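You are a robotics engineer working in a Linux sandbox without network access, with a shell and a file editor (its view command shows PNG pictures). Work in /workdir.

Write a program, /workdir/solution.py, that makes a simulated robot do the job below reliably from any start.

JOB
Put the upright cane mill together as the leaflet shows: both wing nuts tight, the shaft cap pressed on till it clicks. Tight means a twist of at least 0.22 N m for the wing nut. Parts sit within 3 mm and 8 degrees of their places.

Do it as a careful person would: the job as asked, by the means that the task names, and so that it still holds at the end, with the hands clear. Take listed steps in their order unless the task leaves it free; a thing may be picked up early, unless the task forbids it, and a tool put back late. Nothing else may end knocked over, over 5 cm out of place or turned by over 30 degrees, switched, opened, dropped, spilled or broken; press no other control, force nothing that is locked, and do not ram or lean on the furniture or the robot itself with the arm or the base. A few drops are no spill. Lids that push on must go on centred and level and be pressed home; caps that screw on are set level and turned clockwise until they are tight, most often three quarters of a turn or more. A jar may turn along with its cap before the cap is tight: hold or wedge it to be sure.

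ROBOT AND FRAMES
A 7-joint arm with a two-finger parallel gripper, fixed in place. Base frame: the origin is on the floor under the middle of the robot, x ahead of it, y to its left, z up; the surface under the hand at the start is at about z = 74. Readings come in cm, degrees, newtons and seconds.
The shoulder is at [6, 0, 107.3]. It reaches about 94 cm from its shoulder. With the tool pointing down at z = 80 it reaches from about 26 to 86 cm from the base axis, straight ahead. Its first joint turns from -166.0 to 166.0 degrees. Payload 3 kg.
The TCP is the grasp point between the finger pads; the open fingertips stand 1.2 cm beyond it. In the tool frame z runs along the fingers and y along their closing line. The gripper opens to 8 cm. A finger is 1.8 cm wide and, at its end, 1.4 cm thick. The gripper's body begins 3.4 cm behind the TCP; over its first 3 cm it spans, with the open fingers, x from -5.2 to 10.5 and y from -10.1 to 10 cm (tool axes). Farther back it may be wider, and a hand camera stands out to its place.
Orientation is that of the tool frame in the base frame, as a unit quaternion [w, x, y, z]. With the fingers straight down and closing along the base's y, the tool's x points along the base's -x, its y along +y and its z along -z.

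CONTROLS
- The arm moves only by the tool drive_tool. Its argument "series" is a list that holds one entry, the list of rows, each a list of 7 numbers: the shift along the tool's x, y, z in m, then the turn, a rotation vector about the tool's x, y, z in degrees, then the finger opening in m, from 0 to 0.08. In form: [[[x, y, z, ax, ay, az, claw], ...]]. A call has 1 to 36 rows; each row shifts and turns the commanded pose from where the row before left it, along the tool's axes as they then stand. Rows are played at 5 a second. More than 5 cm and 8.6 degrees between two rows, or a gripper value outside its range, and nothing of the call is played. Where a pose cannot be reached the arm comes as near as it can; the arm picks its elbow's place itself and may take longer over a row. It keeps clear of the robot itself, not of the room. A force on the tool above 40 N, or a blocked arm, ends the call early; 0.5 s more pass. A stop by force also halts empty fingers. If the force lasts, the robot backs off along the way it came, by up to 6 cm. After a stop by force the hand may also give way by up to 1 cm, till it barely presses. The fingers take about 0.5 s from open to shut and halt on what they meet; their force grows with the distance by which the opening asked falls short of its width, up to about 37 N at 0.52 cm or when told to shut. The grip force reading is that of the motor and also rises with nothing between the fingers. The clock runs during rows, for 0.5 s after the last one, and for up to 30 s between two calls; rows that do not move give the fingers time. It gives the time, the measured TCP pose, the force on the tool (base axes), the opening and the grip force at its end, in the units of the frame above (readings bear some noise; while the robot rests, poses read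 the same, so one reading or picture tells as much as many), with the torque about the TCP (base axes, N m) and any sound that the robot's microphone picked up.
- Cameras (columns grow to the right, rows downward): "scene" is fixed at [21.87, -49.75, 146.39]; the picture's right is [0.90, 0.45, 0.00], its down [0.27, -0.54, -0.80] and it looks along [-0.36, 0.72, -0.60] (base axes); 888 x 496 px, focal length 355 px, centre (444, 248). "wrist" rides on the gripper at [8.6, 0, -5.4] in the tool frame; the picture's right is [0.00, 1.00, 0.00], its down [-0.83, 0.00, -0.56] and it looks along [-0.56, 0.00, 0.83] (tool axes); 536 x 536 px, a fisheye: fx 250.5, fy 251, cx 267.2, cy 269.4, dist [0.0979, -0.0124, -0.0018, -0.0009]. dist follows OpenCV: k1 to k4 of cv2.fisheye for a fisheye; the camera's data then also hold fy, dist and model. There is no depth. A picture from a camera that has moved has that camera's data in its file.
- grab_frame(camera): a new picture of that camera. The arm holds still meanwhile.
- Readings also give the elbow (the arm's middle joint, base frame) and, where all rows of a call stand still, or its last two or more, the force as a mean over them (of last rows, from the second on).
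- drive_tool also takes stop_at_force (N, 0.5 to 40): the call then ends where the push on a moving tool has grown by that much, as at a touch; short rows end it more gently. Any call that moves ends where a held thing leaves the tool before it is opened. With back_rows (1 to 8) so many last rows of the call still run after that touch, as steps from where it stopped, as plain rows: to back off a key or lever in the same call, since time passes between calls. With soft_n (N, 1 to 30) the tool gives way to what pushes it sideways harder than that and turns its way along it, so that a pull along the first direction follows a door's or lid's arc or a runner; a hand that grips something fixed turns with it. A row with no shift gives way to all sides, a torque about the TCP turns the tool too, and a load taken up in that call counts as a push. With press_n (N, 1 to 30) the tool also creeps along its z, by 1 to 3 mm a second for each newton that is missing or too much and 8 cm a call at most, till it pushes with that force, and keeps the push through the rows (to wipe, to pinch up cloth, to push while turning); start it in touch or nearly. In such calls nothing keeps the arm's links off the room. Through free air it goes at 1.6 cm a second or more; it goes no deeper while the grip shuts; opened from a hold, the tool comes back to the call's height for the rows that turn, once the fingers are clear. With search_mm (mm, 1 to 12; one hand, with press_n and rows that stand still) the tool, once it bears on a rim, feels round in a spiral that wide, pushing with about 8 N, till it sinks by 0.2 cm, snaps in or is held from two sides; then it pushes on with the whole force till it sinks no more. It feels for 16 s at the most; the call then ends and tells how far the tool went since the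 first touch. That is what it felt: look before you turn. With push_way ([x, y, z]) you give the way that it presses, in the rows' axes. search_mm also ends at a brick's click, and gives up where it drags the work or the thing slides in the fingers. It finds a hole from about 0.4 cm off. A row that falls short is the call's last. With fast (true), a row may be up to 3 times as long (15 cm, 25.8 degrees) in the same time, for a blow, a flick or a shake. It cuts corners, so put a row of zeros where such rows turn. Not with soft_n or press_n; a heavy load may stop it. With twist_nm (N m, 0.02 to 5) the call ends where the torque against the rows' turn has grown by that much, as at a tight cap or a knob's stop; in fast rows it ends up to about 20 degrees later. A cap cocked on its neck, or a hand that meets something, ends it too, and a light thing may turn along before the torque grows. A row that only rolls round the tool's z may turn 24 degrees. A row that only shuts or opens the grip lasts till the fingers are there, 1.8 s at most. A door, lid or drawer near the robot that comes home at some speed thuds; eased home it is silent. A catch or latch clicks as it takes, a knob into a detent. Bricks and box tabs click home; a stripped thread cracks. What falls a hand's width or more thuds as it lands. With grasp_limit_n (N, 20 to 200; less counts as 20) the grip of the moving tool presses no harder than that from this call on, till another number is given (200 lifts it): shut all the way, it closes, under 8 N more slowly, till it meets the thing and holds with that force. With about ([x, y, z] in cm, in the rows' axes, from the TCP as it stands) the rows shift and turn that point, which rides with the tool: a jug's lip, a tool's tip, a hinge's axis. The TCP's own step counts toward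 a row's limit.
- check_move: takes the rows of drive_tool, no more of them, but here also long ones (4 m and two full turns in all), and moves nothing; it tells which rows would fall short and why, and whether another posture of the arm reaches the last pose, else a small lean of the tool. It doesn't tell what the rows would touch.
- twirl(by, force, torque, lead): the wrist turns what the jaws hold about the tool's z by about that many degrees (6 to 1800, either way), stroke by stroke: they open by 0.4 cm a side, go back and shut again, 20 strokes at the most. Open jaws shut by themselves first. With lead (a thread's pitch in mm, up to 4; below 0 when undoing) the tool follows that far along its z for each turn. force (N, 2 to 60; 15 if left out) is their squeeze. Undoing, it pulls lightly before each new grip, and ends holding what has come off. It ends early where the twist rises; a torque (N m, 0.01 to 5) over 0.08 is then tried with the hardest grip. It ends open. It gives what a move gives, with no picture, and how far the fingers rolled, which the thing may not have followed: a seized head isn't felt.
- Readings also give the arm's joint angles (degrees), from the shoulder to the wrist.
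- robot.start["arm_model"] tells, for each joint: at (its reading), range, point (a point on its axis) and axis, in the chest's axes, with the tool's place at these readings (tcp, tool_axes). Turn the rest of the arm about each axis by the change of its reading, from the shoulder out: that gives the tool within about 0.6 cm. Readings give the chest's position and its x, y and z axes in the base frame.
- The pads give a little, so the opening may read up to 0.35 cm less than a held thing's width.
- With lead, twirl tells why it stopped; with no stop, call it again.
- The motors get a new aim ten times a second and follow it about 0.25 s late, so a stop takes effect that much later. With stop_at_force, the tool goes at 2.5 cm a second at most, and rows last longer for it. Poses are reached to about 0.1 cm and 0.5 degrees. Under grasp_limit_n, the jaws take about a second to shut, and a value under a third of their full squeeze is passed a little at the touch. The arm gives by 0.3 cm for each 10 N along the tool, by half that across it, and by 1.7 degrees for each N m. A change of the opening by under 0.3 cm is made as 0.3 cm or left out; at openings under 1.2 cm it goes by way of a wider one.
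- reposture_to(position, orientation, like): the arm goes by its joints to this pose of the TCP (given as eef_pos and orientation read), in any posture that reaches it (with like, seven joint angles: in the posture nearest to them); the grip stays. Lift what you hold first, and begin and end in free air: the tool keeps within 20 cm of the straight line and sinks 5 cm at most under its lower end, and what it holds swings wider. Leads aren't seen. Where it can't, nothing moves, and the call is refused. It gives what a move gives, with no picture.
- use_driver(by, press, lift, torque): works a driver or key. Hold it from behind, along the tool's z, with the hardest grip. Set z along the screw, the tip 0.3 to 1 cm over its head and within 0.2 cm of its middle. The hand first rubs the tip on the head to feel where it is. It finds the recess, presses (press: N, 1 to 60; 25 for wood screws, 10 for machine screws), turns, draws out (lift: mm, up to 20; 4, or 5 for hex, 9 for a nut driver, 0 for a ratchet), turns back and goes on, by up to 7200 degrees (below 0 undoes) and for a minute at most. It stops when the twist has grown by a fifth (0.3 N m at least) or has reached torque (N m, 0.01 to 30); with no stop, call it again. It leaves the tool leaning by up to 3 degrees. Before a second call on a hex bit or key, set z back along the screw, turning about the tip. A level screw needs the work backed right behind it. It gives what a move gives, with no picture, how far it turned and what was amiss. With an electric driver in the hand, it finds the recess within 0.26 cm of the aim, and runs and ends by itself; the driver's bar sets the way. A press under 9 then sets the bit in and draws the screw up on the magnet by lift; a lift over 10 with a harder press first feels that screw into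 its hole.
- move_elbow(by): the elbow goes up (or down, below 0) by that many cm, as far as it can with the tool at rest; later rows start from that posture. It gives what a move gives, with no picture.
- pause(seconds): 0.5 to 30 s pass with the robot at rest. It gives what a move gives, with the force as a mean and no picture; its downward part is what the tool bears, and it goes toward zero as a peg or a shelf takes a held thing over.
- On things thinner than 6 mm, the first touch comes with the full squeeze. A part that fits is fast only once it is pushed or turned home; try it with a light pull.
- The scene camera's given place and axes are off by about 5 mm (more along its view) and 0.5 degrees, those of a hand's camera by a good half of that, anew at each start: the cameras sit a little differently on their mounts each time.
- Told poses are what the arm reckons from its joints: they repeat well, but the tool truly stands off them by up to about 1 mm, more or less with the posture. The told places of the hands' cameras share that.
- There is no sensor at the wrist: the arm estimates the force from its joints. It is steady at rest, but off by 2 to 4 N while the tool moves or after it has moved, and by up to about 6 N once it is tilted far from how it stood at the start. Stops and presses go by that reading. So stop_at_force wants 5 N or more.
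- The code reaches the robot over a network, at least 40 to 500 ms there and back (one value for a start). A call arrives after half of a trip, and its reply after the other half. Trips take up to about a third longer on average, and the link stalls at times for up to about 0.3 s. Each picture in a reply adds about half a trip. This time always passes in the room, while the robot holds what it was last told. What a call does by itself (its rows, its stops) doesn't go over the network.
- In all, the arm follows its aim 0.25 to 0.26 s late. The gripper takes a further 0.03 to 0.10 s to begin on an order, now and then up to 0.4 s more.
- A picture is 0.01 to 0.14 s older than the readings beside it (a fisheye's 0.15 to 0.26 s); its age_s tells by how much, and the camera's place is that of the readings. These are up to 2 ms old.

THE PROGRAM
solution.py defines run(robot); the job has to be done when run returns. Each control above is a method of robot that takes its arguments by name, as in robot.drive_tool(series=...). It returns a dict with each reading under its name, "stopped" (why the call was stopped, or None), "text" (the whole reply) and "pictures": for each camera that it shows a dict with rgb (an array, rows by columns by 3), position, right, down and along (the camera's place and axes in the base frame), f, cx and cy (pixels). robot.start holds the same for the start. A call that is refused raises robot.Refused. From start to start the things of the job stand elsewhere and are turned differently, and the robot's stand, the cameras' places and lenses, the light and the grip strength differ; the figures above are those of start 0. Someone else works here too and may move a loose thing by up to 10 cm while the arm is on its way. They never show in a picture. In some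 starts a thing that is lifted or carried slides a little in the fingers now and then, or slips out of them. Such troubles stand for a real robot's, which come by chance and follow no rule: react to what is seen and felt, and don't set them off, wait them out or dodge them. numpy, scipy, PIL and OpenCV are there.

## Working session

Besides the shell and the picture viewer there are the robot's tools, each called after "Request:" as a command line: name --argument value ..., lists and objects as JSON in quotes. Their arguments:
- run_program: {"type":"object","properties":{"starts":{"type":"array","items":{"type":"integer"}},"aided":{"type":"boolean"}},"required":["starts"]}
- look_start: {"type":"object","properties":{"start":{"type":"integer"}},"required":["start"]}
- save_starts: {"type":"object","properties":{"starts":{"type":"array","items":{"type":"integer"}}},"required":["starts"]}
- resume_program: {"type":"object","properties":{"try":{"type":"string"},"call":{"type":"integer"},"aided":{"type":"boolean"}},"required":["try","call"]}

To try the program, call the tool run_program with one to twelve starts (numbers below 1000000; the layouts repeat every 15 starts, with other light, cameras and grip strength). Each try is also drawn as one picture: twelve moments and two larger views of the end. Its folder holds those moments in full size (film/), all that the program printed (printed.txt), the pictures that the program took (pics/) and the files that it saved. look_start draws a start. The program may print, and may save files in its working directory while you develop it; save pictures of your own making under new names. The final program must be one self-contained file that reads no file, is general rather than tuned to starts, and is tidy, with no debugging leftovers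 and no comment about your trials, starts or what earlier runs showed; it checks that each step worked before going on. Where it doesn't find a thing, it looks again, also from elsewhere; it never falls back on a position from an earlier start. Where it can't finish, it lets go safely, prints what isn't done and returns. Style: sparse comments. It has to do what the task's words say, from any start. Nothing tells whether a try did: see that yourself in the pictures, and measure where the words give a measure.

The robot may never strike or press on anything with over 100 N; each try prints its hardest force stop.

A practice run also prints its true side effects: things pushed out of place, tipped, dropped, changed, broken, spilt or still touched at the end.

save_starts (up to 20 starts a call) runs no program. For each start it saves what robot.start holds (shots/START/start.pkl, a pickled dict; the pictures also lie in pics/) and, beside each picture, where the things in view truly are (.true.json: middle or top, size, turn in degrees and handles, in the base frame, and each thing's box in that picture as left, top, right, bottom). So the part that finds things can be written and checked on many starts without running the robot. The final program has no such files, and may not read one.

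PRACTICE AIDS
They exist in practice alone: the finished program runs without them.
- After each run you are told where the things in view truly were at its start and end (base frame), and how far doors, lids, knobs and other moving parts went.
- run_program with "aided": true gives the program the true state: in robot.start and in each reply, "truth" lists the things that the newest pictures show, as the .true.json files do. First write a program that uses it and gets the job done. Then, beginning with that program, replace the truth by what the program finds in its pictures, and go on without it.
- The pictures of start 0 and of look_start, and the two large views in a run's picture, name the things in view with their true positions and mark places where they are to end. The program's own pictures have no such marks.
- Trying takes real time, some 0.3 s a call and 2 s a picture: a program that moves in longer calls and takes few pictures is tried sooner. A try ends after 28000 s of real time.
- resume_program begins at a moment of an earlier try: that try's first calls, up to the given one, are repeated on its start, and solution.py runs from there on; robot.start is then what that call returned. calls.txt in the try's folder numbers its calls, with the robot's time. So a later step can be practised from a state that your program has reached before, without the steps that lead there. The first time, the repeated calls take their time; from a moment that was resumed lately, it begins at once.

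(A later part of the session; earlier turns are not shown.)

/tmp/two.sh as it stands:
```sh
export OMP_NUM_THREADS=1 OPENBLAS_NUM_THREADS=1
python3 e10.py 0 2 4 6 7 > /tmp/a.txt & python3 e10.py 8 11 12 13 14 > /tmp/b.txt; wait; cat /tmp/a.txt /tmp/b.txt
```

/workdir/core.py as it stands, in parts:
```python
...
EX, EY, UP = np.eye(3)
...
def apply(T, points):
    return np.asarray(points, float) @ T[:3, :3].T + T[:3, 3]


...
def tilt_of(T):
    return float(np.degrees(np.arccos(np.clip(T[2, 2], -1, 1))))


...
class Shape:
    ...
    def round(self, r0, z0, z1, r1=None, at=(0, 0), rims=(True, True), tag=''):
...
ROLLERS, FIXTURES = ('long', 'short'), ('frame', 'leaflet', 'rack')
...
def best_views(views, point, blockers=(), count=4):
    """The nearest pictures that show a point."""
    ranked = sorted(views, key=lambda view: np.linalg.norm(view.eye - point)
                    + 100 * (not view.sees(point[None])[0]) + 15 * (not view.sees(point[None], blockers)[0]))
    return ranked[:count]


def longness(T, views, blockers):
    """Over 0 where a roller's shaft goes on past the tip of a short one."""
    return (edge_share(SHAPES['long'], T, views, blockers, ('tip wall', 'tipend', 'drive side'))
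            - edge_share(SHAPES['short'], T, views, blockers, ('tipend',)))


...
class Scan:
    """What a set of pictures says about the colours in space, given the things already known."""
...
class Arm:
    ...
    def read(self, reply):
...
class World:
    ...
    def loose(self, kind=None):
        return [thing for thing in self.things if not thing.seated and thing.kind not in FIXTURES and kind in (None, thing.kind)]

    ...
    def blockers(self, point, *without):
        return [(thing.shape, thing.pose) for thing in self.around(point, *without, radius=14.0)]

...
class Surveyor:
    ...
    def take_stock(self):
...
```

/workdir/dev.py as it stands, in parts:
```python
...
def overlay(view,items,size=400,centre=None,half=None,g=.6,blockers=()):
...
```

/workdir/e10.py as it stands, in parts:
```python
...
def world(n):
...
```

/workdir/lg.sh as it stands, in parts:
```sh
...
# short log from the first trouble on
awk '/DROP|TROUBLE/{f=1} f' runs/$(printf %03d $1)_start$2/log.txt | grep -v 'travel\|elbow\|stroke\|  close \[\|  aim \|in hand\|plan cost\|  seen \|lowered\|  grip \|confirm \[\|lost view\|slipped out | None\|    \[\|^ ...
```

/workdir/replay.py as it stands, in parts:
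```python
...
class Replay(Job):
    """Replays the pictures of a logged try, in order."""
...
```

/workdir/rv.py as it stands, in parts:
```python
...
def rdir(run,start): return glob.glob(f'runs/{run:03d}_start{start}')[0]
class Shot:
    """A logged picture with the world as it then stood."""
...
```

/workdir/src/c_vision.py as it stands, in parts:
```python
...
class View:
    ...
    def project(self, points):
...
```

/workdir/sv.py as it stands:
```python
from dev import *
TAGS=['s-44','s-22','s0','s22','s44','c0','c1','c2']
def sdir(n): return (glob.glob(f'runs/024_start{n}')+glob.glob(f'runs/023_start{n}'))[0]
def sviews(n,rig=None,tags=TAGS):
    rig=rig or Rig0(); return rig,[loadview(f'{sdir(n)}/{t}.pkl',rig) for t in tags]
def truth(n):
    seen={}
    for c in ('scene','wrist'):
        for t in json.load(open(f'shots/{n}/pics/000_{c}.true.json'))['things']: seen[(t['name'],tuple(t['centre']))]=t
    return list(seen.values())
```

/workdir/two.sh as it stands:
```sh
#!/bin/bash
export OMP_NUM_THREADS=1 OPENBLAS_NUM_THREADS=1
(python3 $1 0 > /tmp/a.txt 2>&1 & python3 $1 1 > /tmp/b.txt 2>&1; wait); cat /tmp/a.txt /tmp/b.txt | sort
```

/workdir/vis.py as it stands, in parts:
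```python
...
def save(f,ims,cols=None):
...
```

```bash
cd /workdir; grep -v "travel\|elbow" runs/036_start112/log.txt | awk '$1<900' | sed 's/array(//g; s/stopped in row.*//' | cut -c1-150 | grep -v "bush\|gear" | head -90
```

```text
 175 frame [56.97 14.05 76.99] -90 0 1.32
 175 rack [48.   46.53 76.6 ] -89 0 1.56
 175 leaflet [81.11 12.62 79.  ] -95 0 1.46
 175 crank [42.01 47.99 79.5 ] -90 0 1.61
 175 plate [37.54 15.81 74.7 ] -84 0 1.47
 175 cap [62.56 -9.28 74.97] -112 0 1.31
 175 nut [ 34.96 -18.97  74.7 ] -171 117 1.59
 175 nut [63.44 -3.2  74.7 ] 164 117 1.43
 175 short [66.43 50.96 76.39] 91 90 1.48
 175 long [47.31 18.61 79.06] -137 0 1.24
 175 short [66.56 58.46 78.9 ] 115 0 1.22
 201   plan cost 0.9 tilt 10>10 [  1.  19.  -0. 148.  -1.  23.  -2.]
 205   close [0.01 0.02 0.  ] [0. 0. 0.] 0.52 view 20
 211   grip 2.85 for 2.96 off [0.01 0.1  0.07]
 217   in hand [ 0.02 -0.01  0.  ] [ 0.01 -1.4  -0.  ] 0.45/0.45 w 2.85 view 21
 217   aim frame [-0.03  0.01] dz -0.02 share 0.54
 224   lowered [ 0.01  0.   -0.03] F [ 3.2 -0.4  1.9] 
 227   confirm [0.02 0.08 0.  ] 0.0 0.58  view 22
 242   plan cost 1.0 tilt 10>10 [-35.  41.  -0. 105.  -1.  44.  -2.]
 246   close [0.01 0.   0.  ] [0. 0. 0.] 0.58 view 24
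 249   grip 2.85 for 2.96 off [ 0.02  0.02 -0.07]
 258   in hand [ 0.04 -0.    0.01] [-0.01 -1.11 -0.  ] 0.45/0.45 w 2.85 view 25
 258   aim frame [-0.02  0.02] dz 0.00 share 0.51
 262   lowered [ 0.04 -0.03 -0.03] F [0.1 1.8 1.8] 
 265   confirm [0.01 0.05 0.  ] 0.0 0.62  view 26
 277   plan cost 1.0 tilt 10>10 [-25.  62.   0.  65.   1.  63.   6.]
 281   close [ 0.01 -0.02  0.  ] [0. 0. 0.] 0.56 view 28
 283   grip 2.85 for 2.96 off [ 0.05 -0.05 -0.02]
 290   in hand [0.02 0.   0.02] [-0.06 -1.19 -0.  ] 0.46/0.46 w 2.85 view 29
 290   aim frame [-0.04  0.01] dz 0.01 share 0.52
 297   lowered [ 0.06 -0.01 -0.05] F [0.  0.7 2.3] 
 300   confirm [ 0.06 -0.09  0.  ] 0.0 0.58  view 30
 348   pressed [-0.03  0.01  0.07] F [-2.6 -0.7 10.8] way [-6.36 -6.36  0.  ] tilt 0
 353   dragged [-6.24 -6.18  0.06] F [3.5 3.3 6.6] None
 366   16.0 ([44.5,  3.9, 75.3]), 0, '1.72 0.81')
 377   close ([44.6,  3.9, 75.3]), 0, '1.73 0.79') view 35
 377 fetch nut from [63.4 -3.2 74.7]
 395   seen nut moved [-0.05  0.01  0.  ] turn [-0.    0.   -0.05] share 0.46 colour 0.81
 395   plan cost 3.4 tilt 15>15 [ -5.  41.   0. 107.   4.  47.   9.]
 399   close [ 0.05 -0.01  0.  ] [-0.  -0.   0.3] 0.45 view 37
 402   grip 1.17 for 1.92 off [-0.07  0.03  0.46]
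 410   lowered [ 0.02 -0.02  0.  ] F [0.9 2.1 4.9] 
 413 looking for the nut near [ 46.7 -29.9  74.7]
 424   16.0 ([ 46.9, -30. ,  74.8]), 97, '1.46 0.58')
 433     [([ 46.9, -30. ,  74.8]), 97, '1.44 0.51'), ([ 46.8, -30. ,  74.8]), 93, '1.46 0.54'), ([ 46.8, -30. ,  74.7]), 93, '1.48 0.54')]
 433   close ([ 46.9, -30. ,  74.8]), 97, '1.44 0.51') view 41
 433 mount long from [47.3 18.6 79.1]
 444   seen long moved [ 0.01 -0.04  0.  ] turn [ 0.   -0.   -1.51] share 0.49 colour 0.81
 444   plan cost 0.2 tilt 0>0 [ 24.   4.  -0. 147.  -0.  29. -47.]
 448   close [-0.01  0.02  0.  ] [0. 0. 0.] 0.48 view 43
 454   grip 0.0 for 1.10 off [-0.03  0.01  0.21]
 456 TROUBLE the fingers missed the long | None
 458 mount long from [47.3 18.6 79.1]
 462   seen long moved [-0.    0.01  0.  ] turn [ 0.   -0.    1.42] share 0.52 colour 0.79
 462   plan cost 0.2 tilt 0>0 [  24.    4.   -0.  147.   -0.   29. -109.]
 466   close [ 0.02 -0.    0.  ] [0. 0. 0.] 0.52 view 45
 469   grip 0.0 for 1.10 off [ 0.02  0.01 -0.02]
 470 TROUBLE the fingers missed the long | None
 472 looking for the long near [47.3 18.6 79.1]
 483   16.0 ([40.7, 24.9, 76.3]), 87, '1.14 0.40')
 510     [([40.7, 24.9, 76.5]), 86, '1.19 0.36'), ([40.7, 24.8, 76.3]), 93, '0.27 0.40'), ([40.7, 24.8, 76.3]), 93, '0.30 0.42')]
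 510   close ([40.7, 24.9, 76.5]), 86, '1.19 0.36') view 49
 510 fetch long from [40.7 24.9 76.5]
 543   seen long moved [ 0.1  -0.06  0.24] turn [-4.09 12.58  1.97] share 0.41 colour 0.82
 543   plan cost 4.1 tilt 4>6 [ 39.  21.  -3. 147. -11.  14. -51.]
 547   close [-0.02 -0.03 -0.01] [-0.32  0.04 -0.  ] 0.40 view 51
 550   grip 4.83 for 4.86 off [-0.01  0.03 -0.  ]
 561   in hand [-0.03 -0.01  0.  ] [-0.47  1.64  0.19] 0.50/0.59 w 4.83 view 52
 563   lowered [0.04 0.04 0.08] F [ 1.5 -0.2  0.2] 
 567 mount long from [ 56.  -41.9  76.4]
 572   seen long moved [ 0.04 -0.07 -0.09] turn [ 2.43 -4.67  0.14] share 0.53 colour 1.00
 572   plan cost 0.8 tilt 29>60 [-42.  64.   0.  61.   5.  84.   9.]
 576   close [-0.    0.    0.01] [-0.09 -0.03 -0.  ] 0.51 view 54
 579   grip 4.83 for 4.86 off [ 0.04 -0.01  0.04]
 592   in hand [ 0.02 -0.    0.04] [ 0.02  0.31 -0.49] 0.67/0.67 w 4.83 view 55
 599   lowered [-0.02  0.02  0.14] F [-1.4  3.5  5.7] 
 604   confirm [-0.01 -0.03  0.  ] 0.0 0.37  view 56
 604 mount long from [56.9 14.1 83.4]
 613   seen long moved [0.02 0.01 0.  ] turn [ 0.    0.   -1.11] share 0.48 colour 0.78
 613   plan cost 0.2 tilt 0>0 [ 15.   9.   0. 131.  -0.  40.  46.]
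 618   close [0.01 0.02 0.  ] [0. 0. 0.] 0.48 view 58
 620   grip 0.0 for 1.10 off [0.01 0.   0.26]
 622 TROUBLE the fingers missed the long | None
 624 looking for the long near [57.  14.1 83.4]
 633   16.0 ([57. , 14.1, 83.5]), 0, '1.29 0.43')
 677     [([57. , 14.1, 83.4]), 0, '1.39 0.47'), ([57. , 14.1, 83.4]), 0, '0.20 0.48'), ([57. , 14.1, 83.3]), 179, '0.52 0.64')]
 677   close ([57. , 14.1, 83.4]), 0, '1.39 0.47') view 63
 677 mount long from [57.  14.1 83.4]
 713   seen long moved [ 0.   -0.01  0.  ] turn [0.   0.   1.25] share 0.47 colour 0.86
 719   seen long moved [-0. -0.  0.] turn [ 0.    0.   -0.53] share 0.50 colour 0.77
```

```bash
cd /workdir && grep -v "travel\|elbow\|stroke" runs/036_start105/log.txt | awk '$1>850' | sed 's/array(//g; s/stopped in row.*//' | cut -c1-170 | tail -52
```

```text
 984   in hand [-0.01 -0.01 -0.03] [ 0.01 -0.84  0.  ] 0.59/0.59 w 2.89 view 111
 984   aim plate [ 0.04 -0.1 ] dz -0.01 share 0.70
 990   lowered [ 0.02  0.01 -0.03] F [-0.4  2.1  1.7] 
 992   confirm [ 0.09  0.02 -0.  ] 0.0 0.65  view 112
 992 mount bush from [39.3 23.9 75.3]
1001   seen bush moved [-0.02 -0.04  0.  ] turn [0. 0. 0.] share 0.60 colour 0.92
1001   plan cost 1.3 tilt 10>10 [  36.   20.   -0.  146.   -1.   24. -182.]
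1005   close [-0.01 -0.03  0.  ] [0. 0. 0.] 0.59 view 114
1008   grip 2.89 for 2.96 off [ 0.02  0.01 -0.05]
1015   in hand [-0.02 -0.   -0.03] [-0.01 -0.67  0.  ] 0.57/0.57 w 2.86 view 115
1015   aim plate [ 0.09 -0.08] dz -0.02 share 0.73
1020   lowered [-0.08  0.04  0.01] F [-0.5  4.8  2.4] 
1023   confirm [-0.04  0.06  0.  ] 0.0 0.52  view 116
1023 mount nut from [54.4 36.2 74.8]
1030   seen nut moved [ 0.01 -0.02  0.02] turn [0.15 0.39 0.17] share 0.54 colour 0.72
1030   plan cost 0.5 tilt 38>58 [28. 54.  2. 84. 24. 74. 29.]
1032   close [0.01 0.01 0.03] [0.23 0.37 0.  ] 0.53 view 118
1035   grip 4.21 for 4.30 off [ 0.12  0.   -0.02]
1046   in hand [ 0.01 -0.02  0.05] [-0.01  0.19  0.99] 0.55/0.55 w 4.21 view 119
1046   aim frame [ 0.03 -0.02] dz -0.00 share 0.54
1050   lowered [-0.05  0.01  0.09] F [-0.9 -1.7  0.5] 
1053   confirm [0.02 0.04 0.01] 0.3 0.44  view 120
1053 tighten nut from [49.2 45.6 92.2]
1058   nut [-0.06  0.01] -0.7 0.51 j7 -44.4 view 121
1174 mount nut from [59.  18.  74.7]
1181   seen nut moved [-0.06  0.    0.  ] turn [ 0.   -0.   -0.49] share 0.52 colour 0.47
1181   plan cost 2.2 tilt 38>79 [ 37.  36. -13. 122. -69.  31. -41.]
1184   close [ 0.01 -0.01  0.  ] [ 0.    0.   -0.03] 0.51 view 123
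1186   grip 4.26 for 4.30 off [-0.01  0.03 -0.05]
1198 TROUBLE the arm fell short of its goal | None
1198 TROUBLE in recovering: there is no place to put the nut down | None
1198 TROUBLE in recovering: there is no place to put the nut down | None
1198 TROUBLE in recovering: there is no place to put the nut down | None
1198 Traceback (most recent call last):
  File "solution.py", line 2621, in run
    body(job)
    ~~~~^^^^^
  File "solution.py", line 2614, in body
    job.assemble()
    ~~~~~~~~~~~~^^
  File "solution.py", line 2541, in assemble
    self.work_on(seat)
    ~~~~~~~~~~~~^^^^^^
  File "solution.py", line 2529, in work_on
    self.attempt(*option[1:])
    ~~~~~~~~~~~~^^^^^^^^^^^^^
  File "solution.py", line 2494, in attempt
    raise Trouble('the hand could not be freed')
<run_path>.Trouble: the hand could not be freed
1198 TROUBLE in recovering: there is no place to put the nut down | None
1203    !  ['heard: thud'] [ 29.96  57.44 113.32] [0.5 3.1 0.2] 5.07
1206 END ['putting in a wing nut', 'putting in a crank', 'putting in a shaft cap']
```

```bash
cd /workdir && awk '$1>=1174 && $1<1200' runs/036_start105/log.txt | head -12 | cut -c1-200; grep -h "travel" runs/03[0-6]*/log.txt | awk '{for(i=1;i<=NF;i++) if($i=="off" && ($(i+1)>0.7 || $(i+2)>2.5)) print}' | cut -c1-170; grep -c "fell short" runs/03*/log.txt | grep -v ":0"; grep -h -B1 "elbow" runs/03[3-6]*/log.txt | grep -v "^--" | cut -c1-130 | awk 'NR%2==1{a=$0} NR%2==0{if ($0 !~ /off 0.[0-3]/) print a "\n" $0}' | head -20
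```

```text
1174 mount nut from [59.  18.  74.7]
1181     travel [ 48.  34. -24. 124. -61.  28. -48.] for [ 25.  31.  -1. 123. -73.  37. -42.] off 0.06 0.3 
1181   seen nut moved [-0.06  0.    0.  ] turn [ 0.   -0.   -0.49] share 0.52 colour 0.47
1181   plan cost 2.2 tilt 38>79 [ 37.  36. -13. 122. -69.  31. -41.]
1184   close [ 0.01 -0.01  0.  ] [ 0.    0.   -0.03] 0.51 view 123
1186   grip 4.26 for 4.30 off [-0.01  0.03 -0.05]
1198     travel [147.  25. -71. 115. -67.  62. 119.] for [140.  74. -73. 109. -20.  36. 110.] off 19.49 0.3 
1198 TROUBLE the arm fell short of its goal | None
1198 TROUBLE in recovering: there is no place to put the nut down | None
1198 TROUBLE in recovering: there is no place to put the nut down | None
1198 TROUBLE in recovering: there is no place to put the nut down | None
1198 Traceback (most recent call last):
 505     travel [ 56.  63.  -6.  28.  13. 129.  11.] for [ 54.  63.   1.  30.   7. 127.  12.] off 0.72 0.5 
 448     travel [-30.  64. -16.  27.  21. 130.  10.] for [-35.  64.   3.  30.   6. 128.  14.] off 1.08 0.3 
 334     travel [-7. 50. 15. 88. 34. 46. 69.] for [ 4. 50.  0. 87. 48. 50. 62.] off 0.79 1.0 
 340     travel [ 4. 32. 10. 86. -7. 62. 46.] for [12. 33.  0. 82.  0. 65. 42.] off 0.99 0.9 
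 911     travel [  56.   66.   15.   28.    1.  132. -159.] for [  58.   70.    8.   30.    6.  133. -161.] off 2.02 0.6 
 578     travel [-34.  62.  -3.  28.  11. 129.  13.] for [-35.  64.   3.  30.   6. 128.  14.] off 1.14 0.3 
 254     travel [-20.  52. -20.  85.   7.  57. -43.] for [-36.  51.  -0.  85. -11.  57. -34.] off 1.01 0.5 
1198     travel [147.  25. -71. 115. -67.  62. 119.] for [140.  74. -73. 109. -20.  36. 110.] off 19.49 0.3 
runs/031_start62/log.txt:1
runs/032_start81/log.txt:1
runs/036_start105/log.txt:1
```

```bash
cd /workdir && rm -f v/a.png && cat > e40.py <<'E'
from replay import *
import sys
cv2.setNumThreads(1)
np.set_printoptions(precision=2,suppress=True,linewidth=200)
d=rdir(*map(int,sys.argv[1:3])); j=Replay(d)
os_=Scan.search; oe=Scan.explain
def explain(s,kind,spot):
    b=oe(s,kind,spot)
    if kind in ROLLERS:
        v=best_views(s.views,spot+UP*2,s.known,5)
        print(' ',kind,b.core,round(tilt_of(b.pose)),'%.2f sh %.2f longness %.2f'%(b.score,b.share,longness(b.pose,v,s.known)),[x.n for x in v])
    return b
Scan.explain=explain
def search(s,kinds,floor=0.0):
    r=os_(s,kinds,floor)
    if 'long' in kinds: print('=>',[(t.kind,t.core,round(t.score,2)) for t in r],len(s.views))
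    return r
Scan.search=search
j.take_stock()
ims=[]
for t in j.world.things:
    if t.kind in ROLLERS and not t.lying:
        V=best_views([Shot(d,n).view for n in range(1,j.k+1)],t.core,j.world.blockers(t.core,t),5)
        for v in V:
            c=v.project(apply(t.pose,[0,0,11])); ims.append(overlay(v,[(t.shape,t.pose)][:0],256,centre=tuple(int(x) for x in np.clip(c,90,445)),half=90,g=.8))
            cv2.putText(ims[-1],'v%d %.2f'%(v.n,longness(t.pose,[v],j.world.blockers(t.core,t))),(4,16),0,.5,(255,0,0),1)
save('v/a.png',ims,5)
E
python3 e40.py 36 112
```

```text
  long [66.4  50.57 77.87] 46 1.13 sh 0.26 longness 0.11 [6, 4, 5, 7, 3]
  short [66.36 50.88 76.43] 90 1.56 sh 0.53 longness -0.42 [6, 4, 5, 7, 3]
  long [47.27 18.57 79.09] 1 1.30 sh 0.55 longness -0.17 [5, 4, 3, 7, 6]
  short [47.48 18.41 78.91] 8 1.20 sh 0.38 longness 0.01 [5, 4, 3, 7, 6]
  long [66.5  58.35 78.9 ] 0 1.51 sh 0.55 longness 0.25 [6, 4, 5, 7, 3]
  short [66.43 58.27 79.11] 3 1.34 sh 0.57 longness -0.13 [6, 4, 5, 7, 3]
  long [ 30.88 -21.24  78.9 ] 0 0.93 sh 0.16 longness 0.17 [1, 3, 2, 5, 4]
  short [ 29.57 -19.34  77.27] 78 0.78 sh 0.17 longness -0.18 [1, 3, 2, 5, 4]
  long [ 32.6  -25.94  79.05] 15 0.74 sh 0.13 longness 0.12 [1, 3, 2, 5, 4]
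  short [ 33.45 -27.19  78.9 ] 0 0.67 sh 0.04 longness -0.12 [1, 3, 2, 5, 4]
  long [ 32.52 -26.14  78.85] 15 0.81 sh 0.18 longness 0.18 [1, 3, 2, 5, 4]
  short [ 33.45 -27.19  78.9 ] 0 0.68 sh 0.04 longness -0.12 [1, 3, 2, 5, 4]
  long [62.91 -1.79 77.3 ] 66 0.53 sh 0.18 longness 0.08 [2, 3, 4, 1, 5]
  short [62.35 -3.18 78.9 ] 0 0.51 sh 0.10 longness -0.07 [2, 3, 4, 1, 5]
=> [('short', array([66.36, 50.88, 76.43]), np.float64(1.56)), ('long', array([66.5 , 58.35, 78.9 ]), np.float64(1.51)), ('short', array([47.48, 18.41, 78.91]), np.float64(1.2))] 7
  long [66.49 50.97 76.39] 90 1.12 sh 0.38 longness -0.14 [10, 8, 9, 6, 4]
  short [66.44 50.95 76.43] 90 1.51 sh 0.50 longness -0.27 [10, 8, 9, 6, 4]
  long [47.32 18.59 79.04] 1 1.24 sh 0.49 longness -0.22 [11, 13, 12, 5, 4]
  short [47.58 18.47 78.9 ] 11 1.11 sh 0.27 longness 0.01 [11, 13, 12, 5, 4]
  long [66.52 58.62 78.9 ] 0 1.23 sh 0.39 longness 0.02 [10, 8, 9, 6, 4]
  short [66.55 58.56 78.9 ] 0 1.25 sh 0.45 longness 0.08 [10, 8, 9, 6, 4]
  long [ 30.92 -21.08  78.94] 15 0.89 sh 0.12 longness 0.23 [1, 3, 11, 2, 13]
  short [ 32.66 -26.33  77.4 ] 68 0.69 sh 0.07 longness -0.32 [1, 3, 11, 2, 13]
  long [ 33.57 -27.22  78.92] 14 0.73 sh 0.03 longness 0.21 [1, 11, 3, 2, 13]
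  short [ 32.87 -27.02  78.87] 17 0.66 sh 0.06 longness -0.13 [1, 11, 3, 2, 13]
  long [ 33.45 -27.13  78.94] 11 0.71 sh 0.04 longness 0.23 [1, 11, 2, 3, 13]
  short [ 33.44 -27.37  78.9 ] 0 0.67 sh 0.03 longness -0.13 [1, 11, 2, 3, 13]
  long [ 32.59 -25.98  78.97] 15 0.70 sh 0.13 longness 0.07 [1, 3, 13, 11, 2]
  short [ 33.48 -27.17  78.9 ] 0 0.67 sh 0.04 longness -0.11 [1, 3, 13, 11, 2]
=> [('short', array([66.44, 50.95, 76.43]), np.float64(1.51)), ('short', array([66.55, 58.56, 78.9 ]), np.float64(1.25)), ('long', array([47.32, 18.59, 79.04]), np.float64(1.24))] 13
  long [66.47 50.96 76.36] 90 1.09 sh 0.37 longness -0.21 [10, 15, 14, 8, 9]
  short [66.44 50.94 76.43] 90 1.48 sh 0.46 longness -0.28 [10, 15, 14, 8, 9]
  long [66.59 58.6  78.9 ] 0 1.24 sh 0.31 longness 0.10 [10, 14, 16, 8, 15]
  short [66.59 58.51 78.9 ] 0 1.22 sh 0.46 longness 0.24 [10, 14, 16, 8, 15]
  long [47.32 18.59 79.04] 1 1.24 sh 0.49 longness -0.22 [11, 13, 12, 5, 4]
  short [47.58 18.47 78.9 ] 11 1.11 sh 0.27 longness 0.01 [11, 13, 12, 5, 4]
  long [ 30.92 -21.08  78.94] 15 0.89 sh 0.12 longness 0.23 [1, 3, 11, 2, 13]
  short [ 32.66 -26.33  77.4 ] 68 0.69 sh 0.07 longness -0.32 [1, 3, 11, 2, 13]
  long [ 33.57 -27.22  78.92] 14 0.73 sh 0.03 longness 0.21 [1, 11, 3, 2, 13]
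  short [ 32.87 -27.02  78.87] 17 0.66 sh 0.06 longness -0.13 [1, 11, 3, 2, 13]
  long [ 33.45 -27.13  78.94] 11 0.71 sh 0.04 longness 0.23 [1, 11, 2, 3, 13]
  short [ 33.44 -27.37  78.9 ] 0 0.67 sh 0.03 longness -0.13 [1, 11, 2, 3, 13]
  long [ 32.59 -25.98  78.97] 15 0.70 sh 0.13 longness 0.07 [1, 3, 13, 11, 2]
  short [ 33.48 -27.17  78.9 ] 0 0.67 sh 0.04 longness -0.11 [1, 3, 13, 11, 2]
=> [('short', array([66.44, 50.94, 76.43]), np.float64(1.48)), ('long', array([47.32, 18.59, 79.04]), np.float64(1.24)), ('short', array([66.59, 58.51, 78.9 ]), np.float64(1.22))] 16
```

View /workdir/v/a.png

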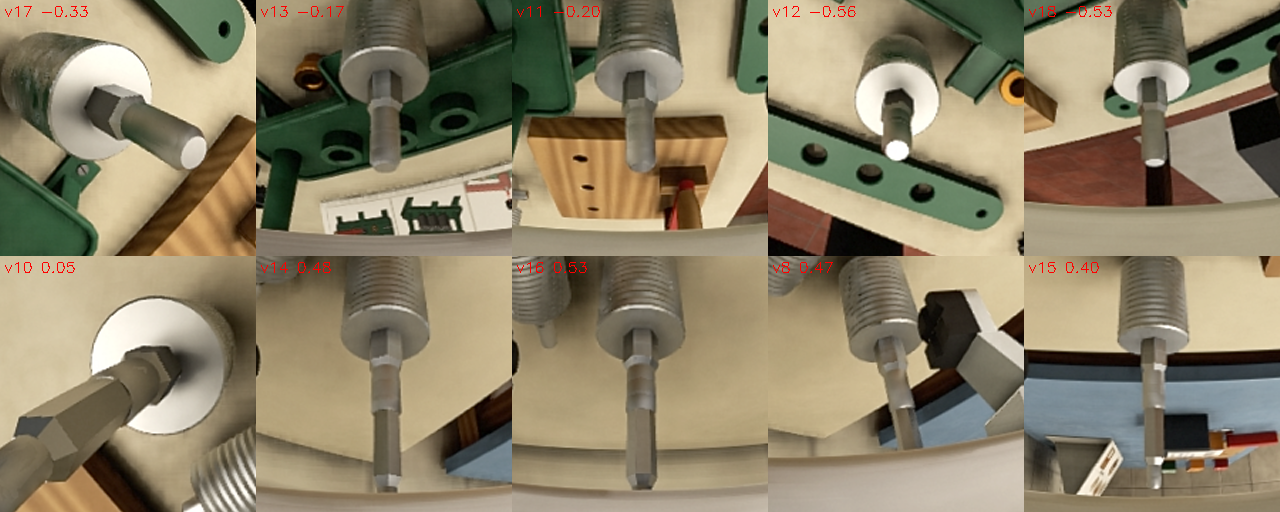

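```bash
cd /workdir && cat > e41.py <<'E'
from rv import *
import re,sys
cv2.setNumThreads(1)
ds=sorted(d[:-10] for d in glob.glob('runs/03[1-46-9]*/world.pkl'))[int(sys.argv[1])::2]
for d in ds:
    L=open(d+'/log.txt').read().split('\n'); out=[]; k=None
    first=int(re.search(r'view (\d+)',' '.join(L)).group(1))-2
    s=Shot(d,first+1); V=[Shot(d,n).view for n in range(1,first+1)]
    for t in s.world.things:
        if t.kind in ROLLERS:
            b=s.world.blockers(t.core,t); out.append('%s%s %.2f'%(t.kind[0],'_' if t.lying else '',longness(t.pose,best_views(V,t.core,b,7),b)))
    out.append('|')
    for l in L:
        m=re.search(r' (mount|fetch|drag|tighten) (\w+) from \[(.*)\]',l)
        if m: k=m.group(2); at=np.array(m.group(3).split(),float)
        m=re.search(r' close \[.* view (\d+)',l)
        if m and k in ROLLERS:
            n=int(m.group(1)); s=Shot(d,n); h=Shot(d,n-1); t=min(s.world.loose(k),key=lambda t:np.linalg.norm(t.core-at)); b=s.world.blockers(t.core,t)
            out.append('%s%s %.2f/%.2f'%(k[0],'_' if t.lying else '',longness(t.pose,[h.view],b),longness(t.pose,[s.view,h.view],b)))
    print(d[5:].replace('_start',':'),' '.join(out),flush=True)
E
./two.sh e41.py | sed 's/0\././g' | cut -c1-170
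```

```text
031:60 s -.22 l .25 s -.28 | l .49/.41 s -.38/-.15 s -.08/-.04
031:62 s -.49 s -.14 l_ .40 | s -.12/-.09 l_ .42/.31 l .48/.32 s -.86/-.46 s -.51/-.29
031:64 s -.29 l .24 s -.22 | l .53/.41 s -.45/-.36 s -.38/-.36
031:67 s -.16 s_ -.34 l .36 | l .34/.38 s -.57/-.41 s_ -.63/-.31 s_ -.27/-.19 s -.49/-.44
031:68 s -.22 s -.25 l .39 | s -.26/-.20 s -.62/-.43 l .58/.53 s -.14/-.18 s -.34/-.23
031:70 l .40 s -.21 s_ -.34 | l .43/.34 s -.45/-.35 s_ -.73/-.61 s_ -.38/-.41 s_ -.14/-.11 s_ .09/.07 s -.49/-.39
031:73 s -.34 s -.37 l_ .13 | l_ .43/.38 l .41/.30 s -.44/-.32 s -.35/-.35
031:74 s -.33 s -.47 l .53 | l .56/.57 s -.40/-.33 s -.51/-.30
032:80 s -.37 s -.33 l .37 | l .47/.46 s -.27/-.11 s -.66/-.37
032:81 s -.41 s -.35 l .19 | l .40/.30 l .23/.13 l .00/.04 l .18/.13 l .31/.27 l .14/.09 l .08/.11 l_ .50/.46 l .38/.36 s -.14/-.06 s -.29/-.24 s_ .11/.11 s_ -.18/-.11 s_
032:82 s -.33 l .40 s_ -.39 | l .41/.49 s -.53/-.34 s_ .03/.04 s_ -.38/-.35 s -.54/-.48
032:83 s -.21 s -.31 l .34 | s -.04/-.07 l .54/.50 s -.40/-.22 s -.44/-.28
032:84 l .27 s -.09 s -.35 | l .31/.21 s -.54/-.40 s -.26/-.21
032:85 l .35 s -.39 s_ -.30 | l .36/.34 s -.42/-.30 s_ .03/.04 s_ -.24/-.29 s_ -.56/-.32 s -.46/-.40
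032:86 s -.43 l .41 s -.38 | l .50/.50 s -.67/-.42 s -.91/-.62
032:87 s -.48 s -.26 l .15 | l .33/.25 s -.32/-.22 s -.22/-.15
033:88 s -.42 s -.35 l_ .37 | l_ .53/.49 l .57/.49 s -.30/-.18 s -.16/-.13
033:89 s -.34 s -.28 l .30 | l .43/.47 s -.54/-.33 s -.43/-.32
033:90 s -.28 s -.43 l .27 | l .45/.34 s -.19/-.10 s -.07/-.06
033:91 s -.36 s -.24 l_ .38 | l_ .36/.36 l_ .19/.19 l_ .56/.57 l .61/.51 s -.50/-.40 s -.33/-.21
033:92 s -.46 s -.20 l_ .36 | s -.30/-.24 l_ .39/.31 l .46/.43 s -.11/-.03 s -.88/-.49
033:93 s -.34 s -.24 l -.03 | l .07/.08 l -.02/-.04 l -.02/.00 l .12/.11 l -.00/-.05 l .55/.30 l .06/.00 l_ .09/.09 l .47/.43 s -.51/-.43 s -.26/-.27
033:94 s -.33 l .37 s -.28 | l .41/.32 s -.45/-.33 s -.36/-.37
033:95 l .35 s -.33 s -.33 | l .50/.30 s -.52/-.28 s -.68/-.54
034:100 l .39 s_ -.24 s -.13 | l .53/.53 s -.76/-.41 s_ .02/.02 s_ -.42/-.48 s -.53/-.47
034:101 s -.40 l .38 s -.42 | l .42/.28 s -.15/-.15 s -.30/-.24
034:102 s -.25 s -.41 l .08 | l .20/.17 s -.75/-.42 s -.72/-.44
034:108 s -.26 s -.25 l .40 | l .53/.47 s -.14/-.09 s -.22/-.19 s -.52/-.36
034:96 s -.30 s -.24 l .26 | l .35/.16 s -.41/-.22 s -.49/-.35
034:97 s_ -.37 s -.57 l .39 | l .39/.43 l .65/.52 s -.47/-.50 s_ .01/.01 s_ -.25/-.45
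034:98 s -.30 l .34 s -.12 | s -.71/-.40 l .51/.44 s -.36/-.19 s -.34/-.17
034:99 l .39 s -.35 s -.32 | l .36/.40 s -.16/-.09 s -.39/-.36 s -.13/-.10
036:103 s -.36 l_ .45 s -.32 | l_ .42/.42 l .50/.47 s -.37/-.29 s -.20/-.22
036:104 s -.45 l .49 s -.20 | l .45/.54 s -.27/-.19 s -.35/-.25
036:105 s -.29 l .36 s -.14 | l .42/.39 s -.18/-.09 s -.20/-.14
036:106 s -.38 s -.30 l_ .36 | l_ .51/.35 l_ .22/.22 l .48/.51 s -.31/-.23 s -.38/-.41 s -.28/-.35
036:107 s -.53 s -.22 l_ .37 | s -.39/-.39 l_ .45/.37 l .49/.29 s -.23/-.14 s -.47/-.29
036:109 s -.37 l .46 s -.36 | l .48/.44 s -.41/-.38 s -.15/-.20
036:111 s -.40 s -.40 l .32 | l .44/.39 s -.24/-.21 s -.16/-.16
036:112 s_ -.37 l -.36 s .36 | l -.47/-.35 l -.60/-.45 l_ .12/.10 l_ .19/.19 l -.47/-.28 l -.55/-.52 l -.36/-.28 l -.52/-.32 l -.40/-.39 l -.57/-.41 l -.64/-.67 l -.32/-.
```

```bash
cd /workdir && grep "travel" runs/03[0-6]*/log.txt | python3 -c "
import sys,re
n=0
for l in sys.stdin:
    a,b=[[float(x) for x in m.split()] for m in re.findall(r'\[([^\]]*)\]',l)[:2]]; n+=1
    if abs(b[2])>28: print(l[5:].replace('/log.txt:','').replace('     travel','').replace('.,','').rstrip()[:140])
print(n)
"; grep -A2 "mount nut" runs/031_start60/log.txt runs/033_start90/log.txt runs/030_start45/log.txt | grep -c .;  grep -h "plan cost" runs/03[0-6]*/log.txt | awk '{split($6,a,">"); if (a[2]>70) print a[1]">"a[2]}' | sort | uniq -c | sort -k2 | tr '\n' ' '
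```

```text
031_start701184 [  11.   89.   88.  122. -145.  139.  119.] for [142.  60. -73. 122. -21.  38. 110.] off 0.06 0.6
032_start85 758 [  50.   30.   34.  124.  -26.   28. -205.] for [  50.   30.   34.  124.  -26.   28. -204.] off 0.07 0.3
033_start901020 [  26.   77.   76.  108. -145.  124.  119.] for [141.  75. -74. 110. -20.  35. 110.] off 0.17 0.3
036_start1051198 [147.  25. -71. 115. -67.  62. 119.] for [140.  74. -73. 109. -20.  36. 110.] off 19.49 0.3
3834
19
      2 12>78       1 13>72       4 20>77       3 2>90      22 30>87       5 31>86      15 38>79       1 45>72       2 6>84 
```

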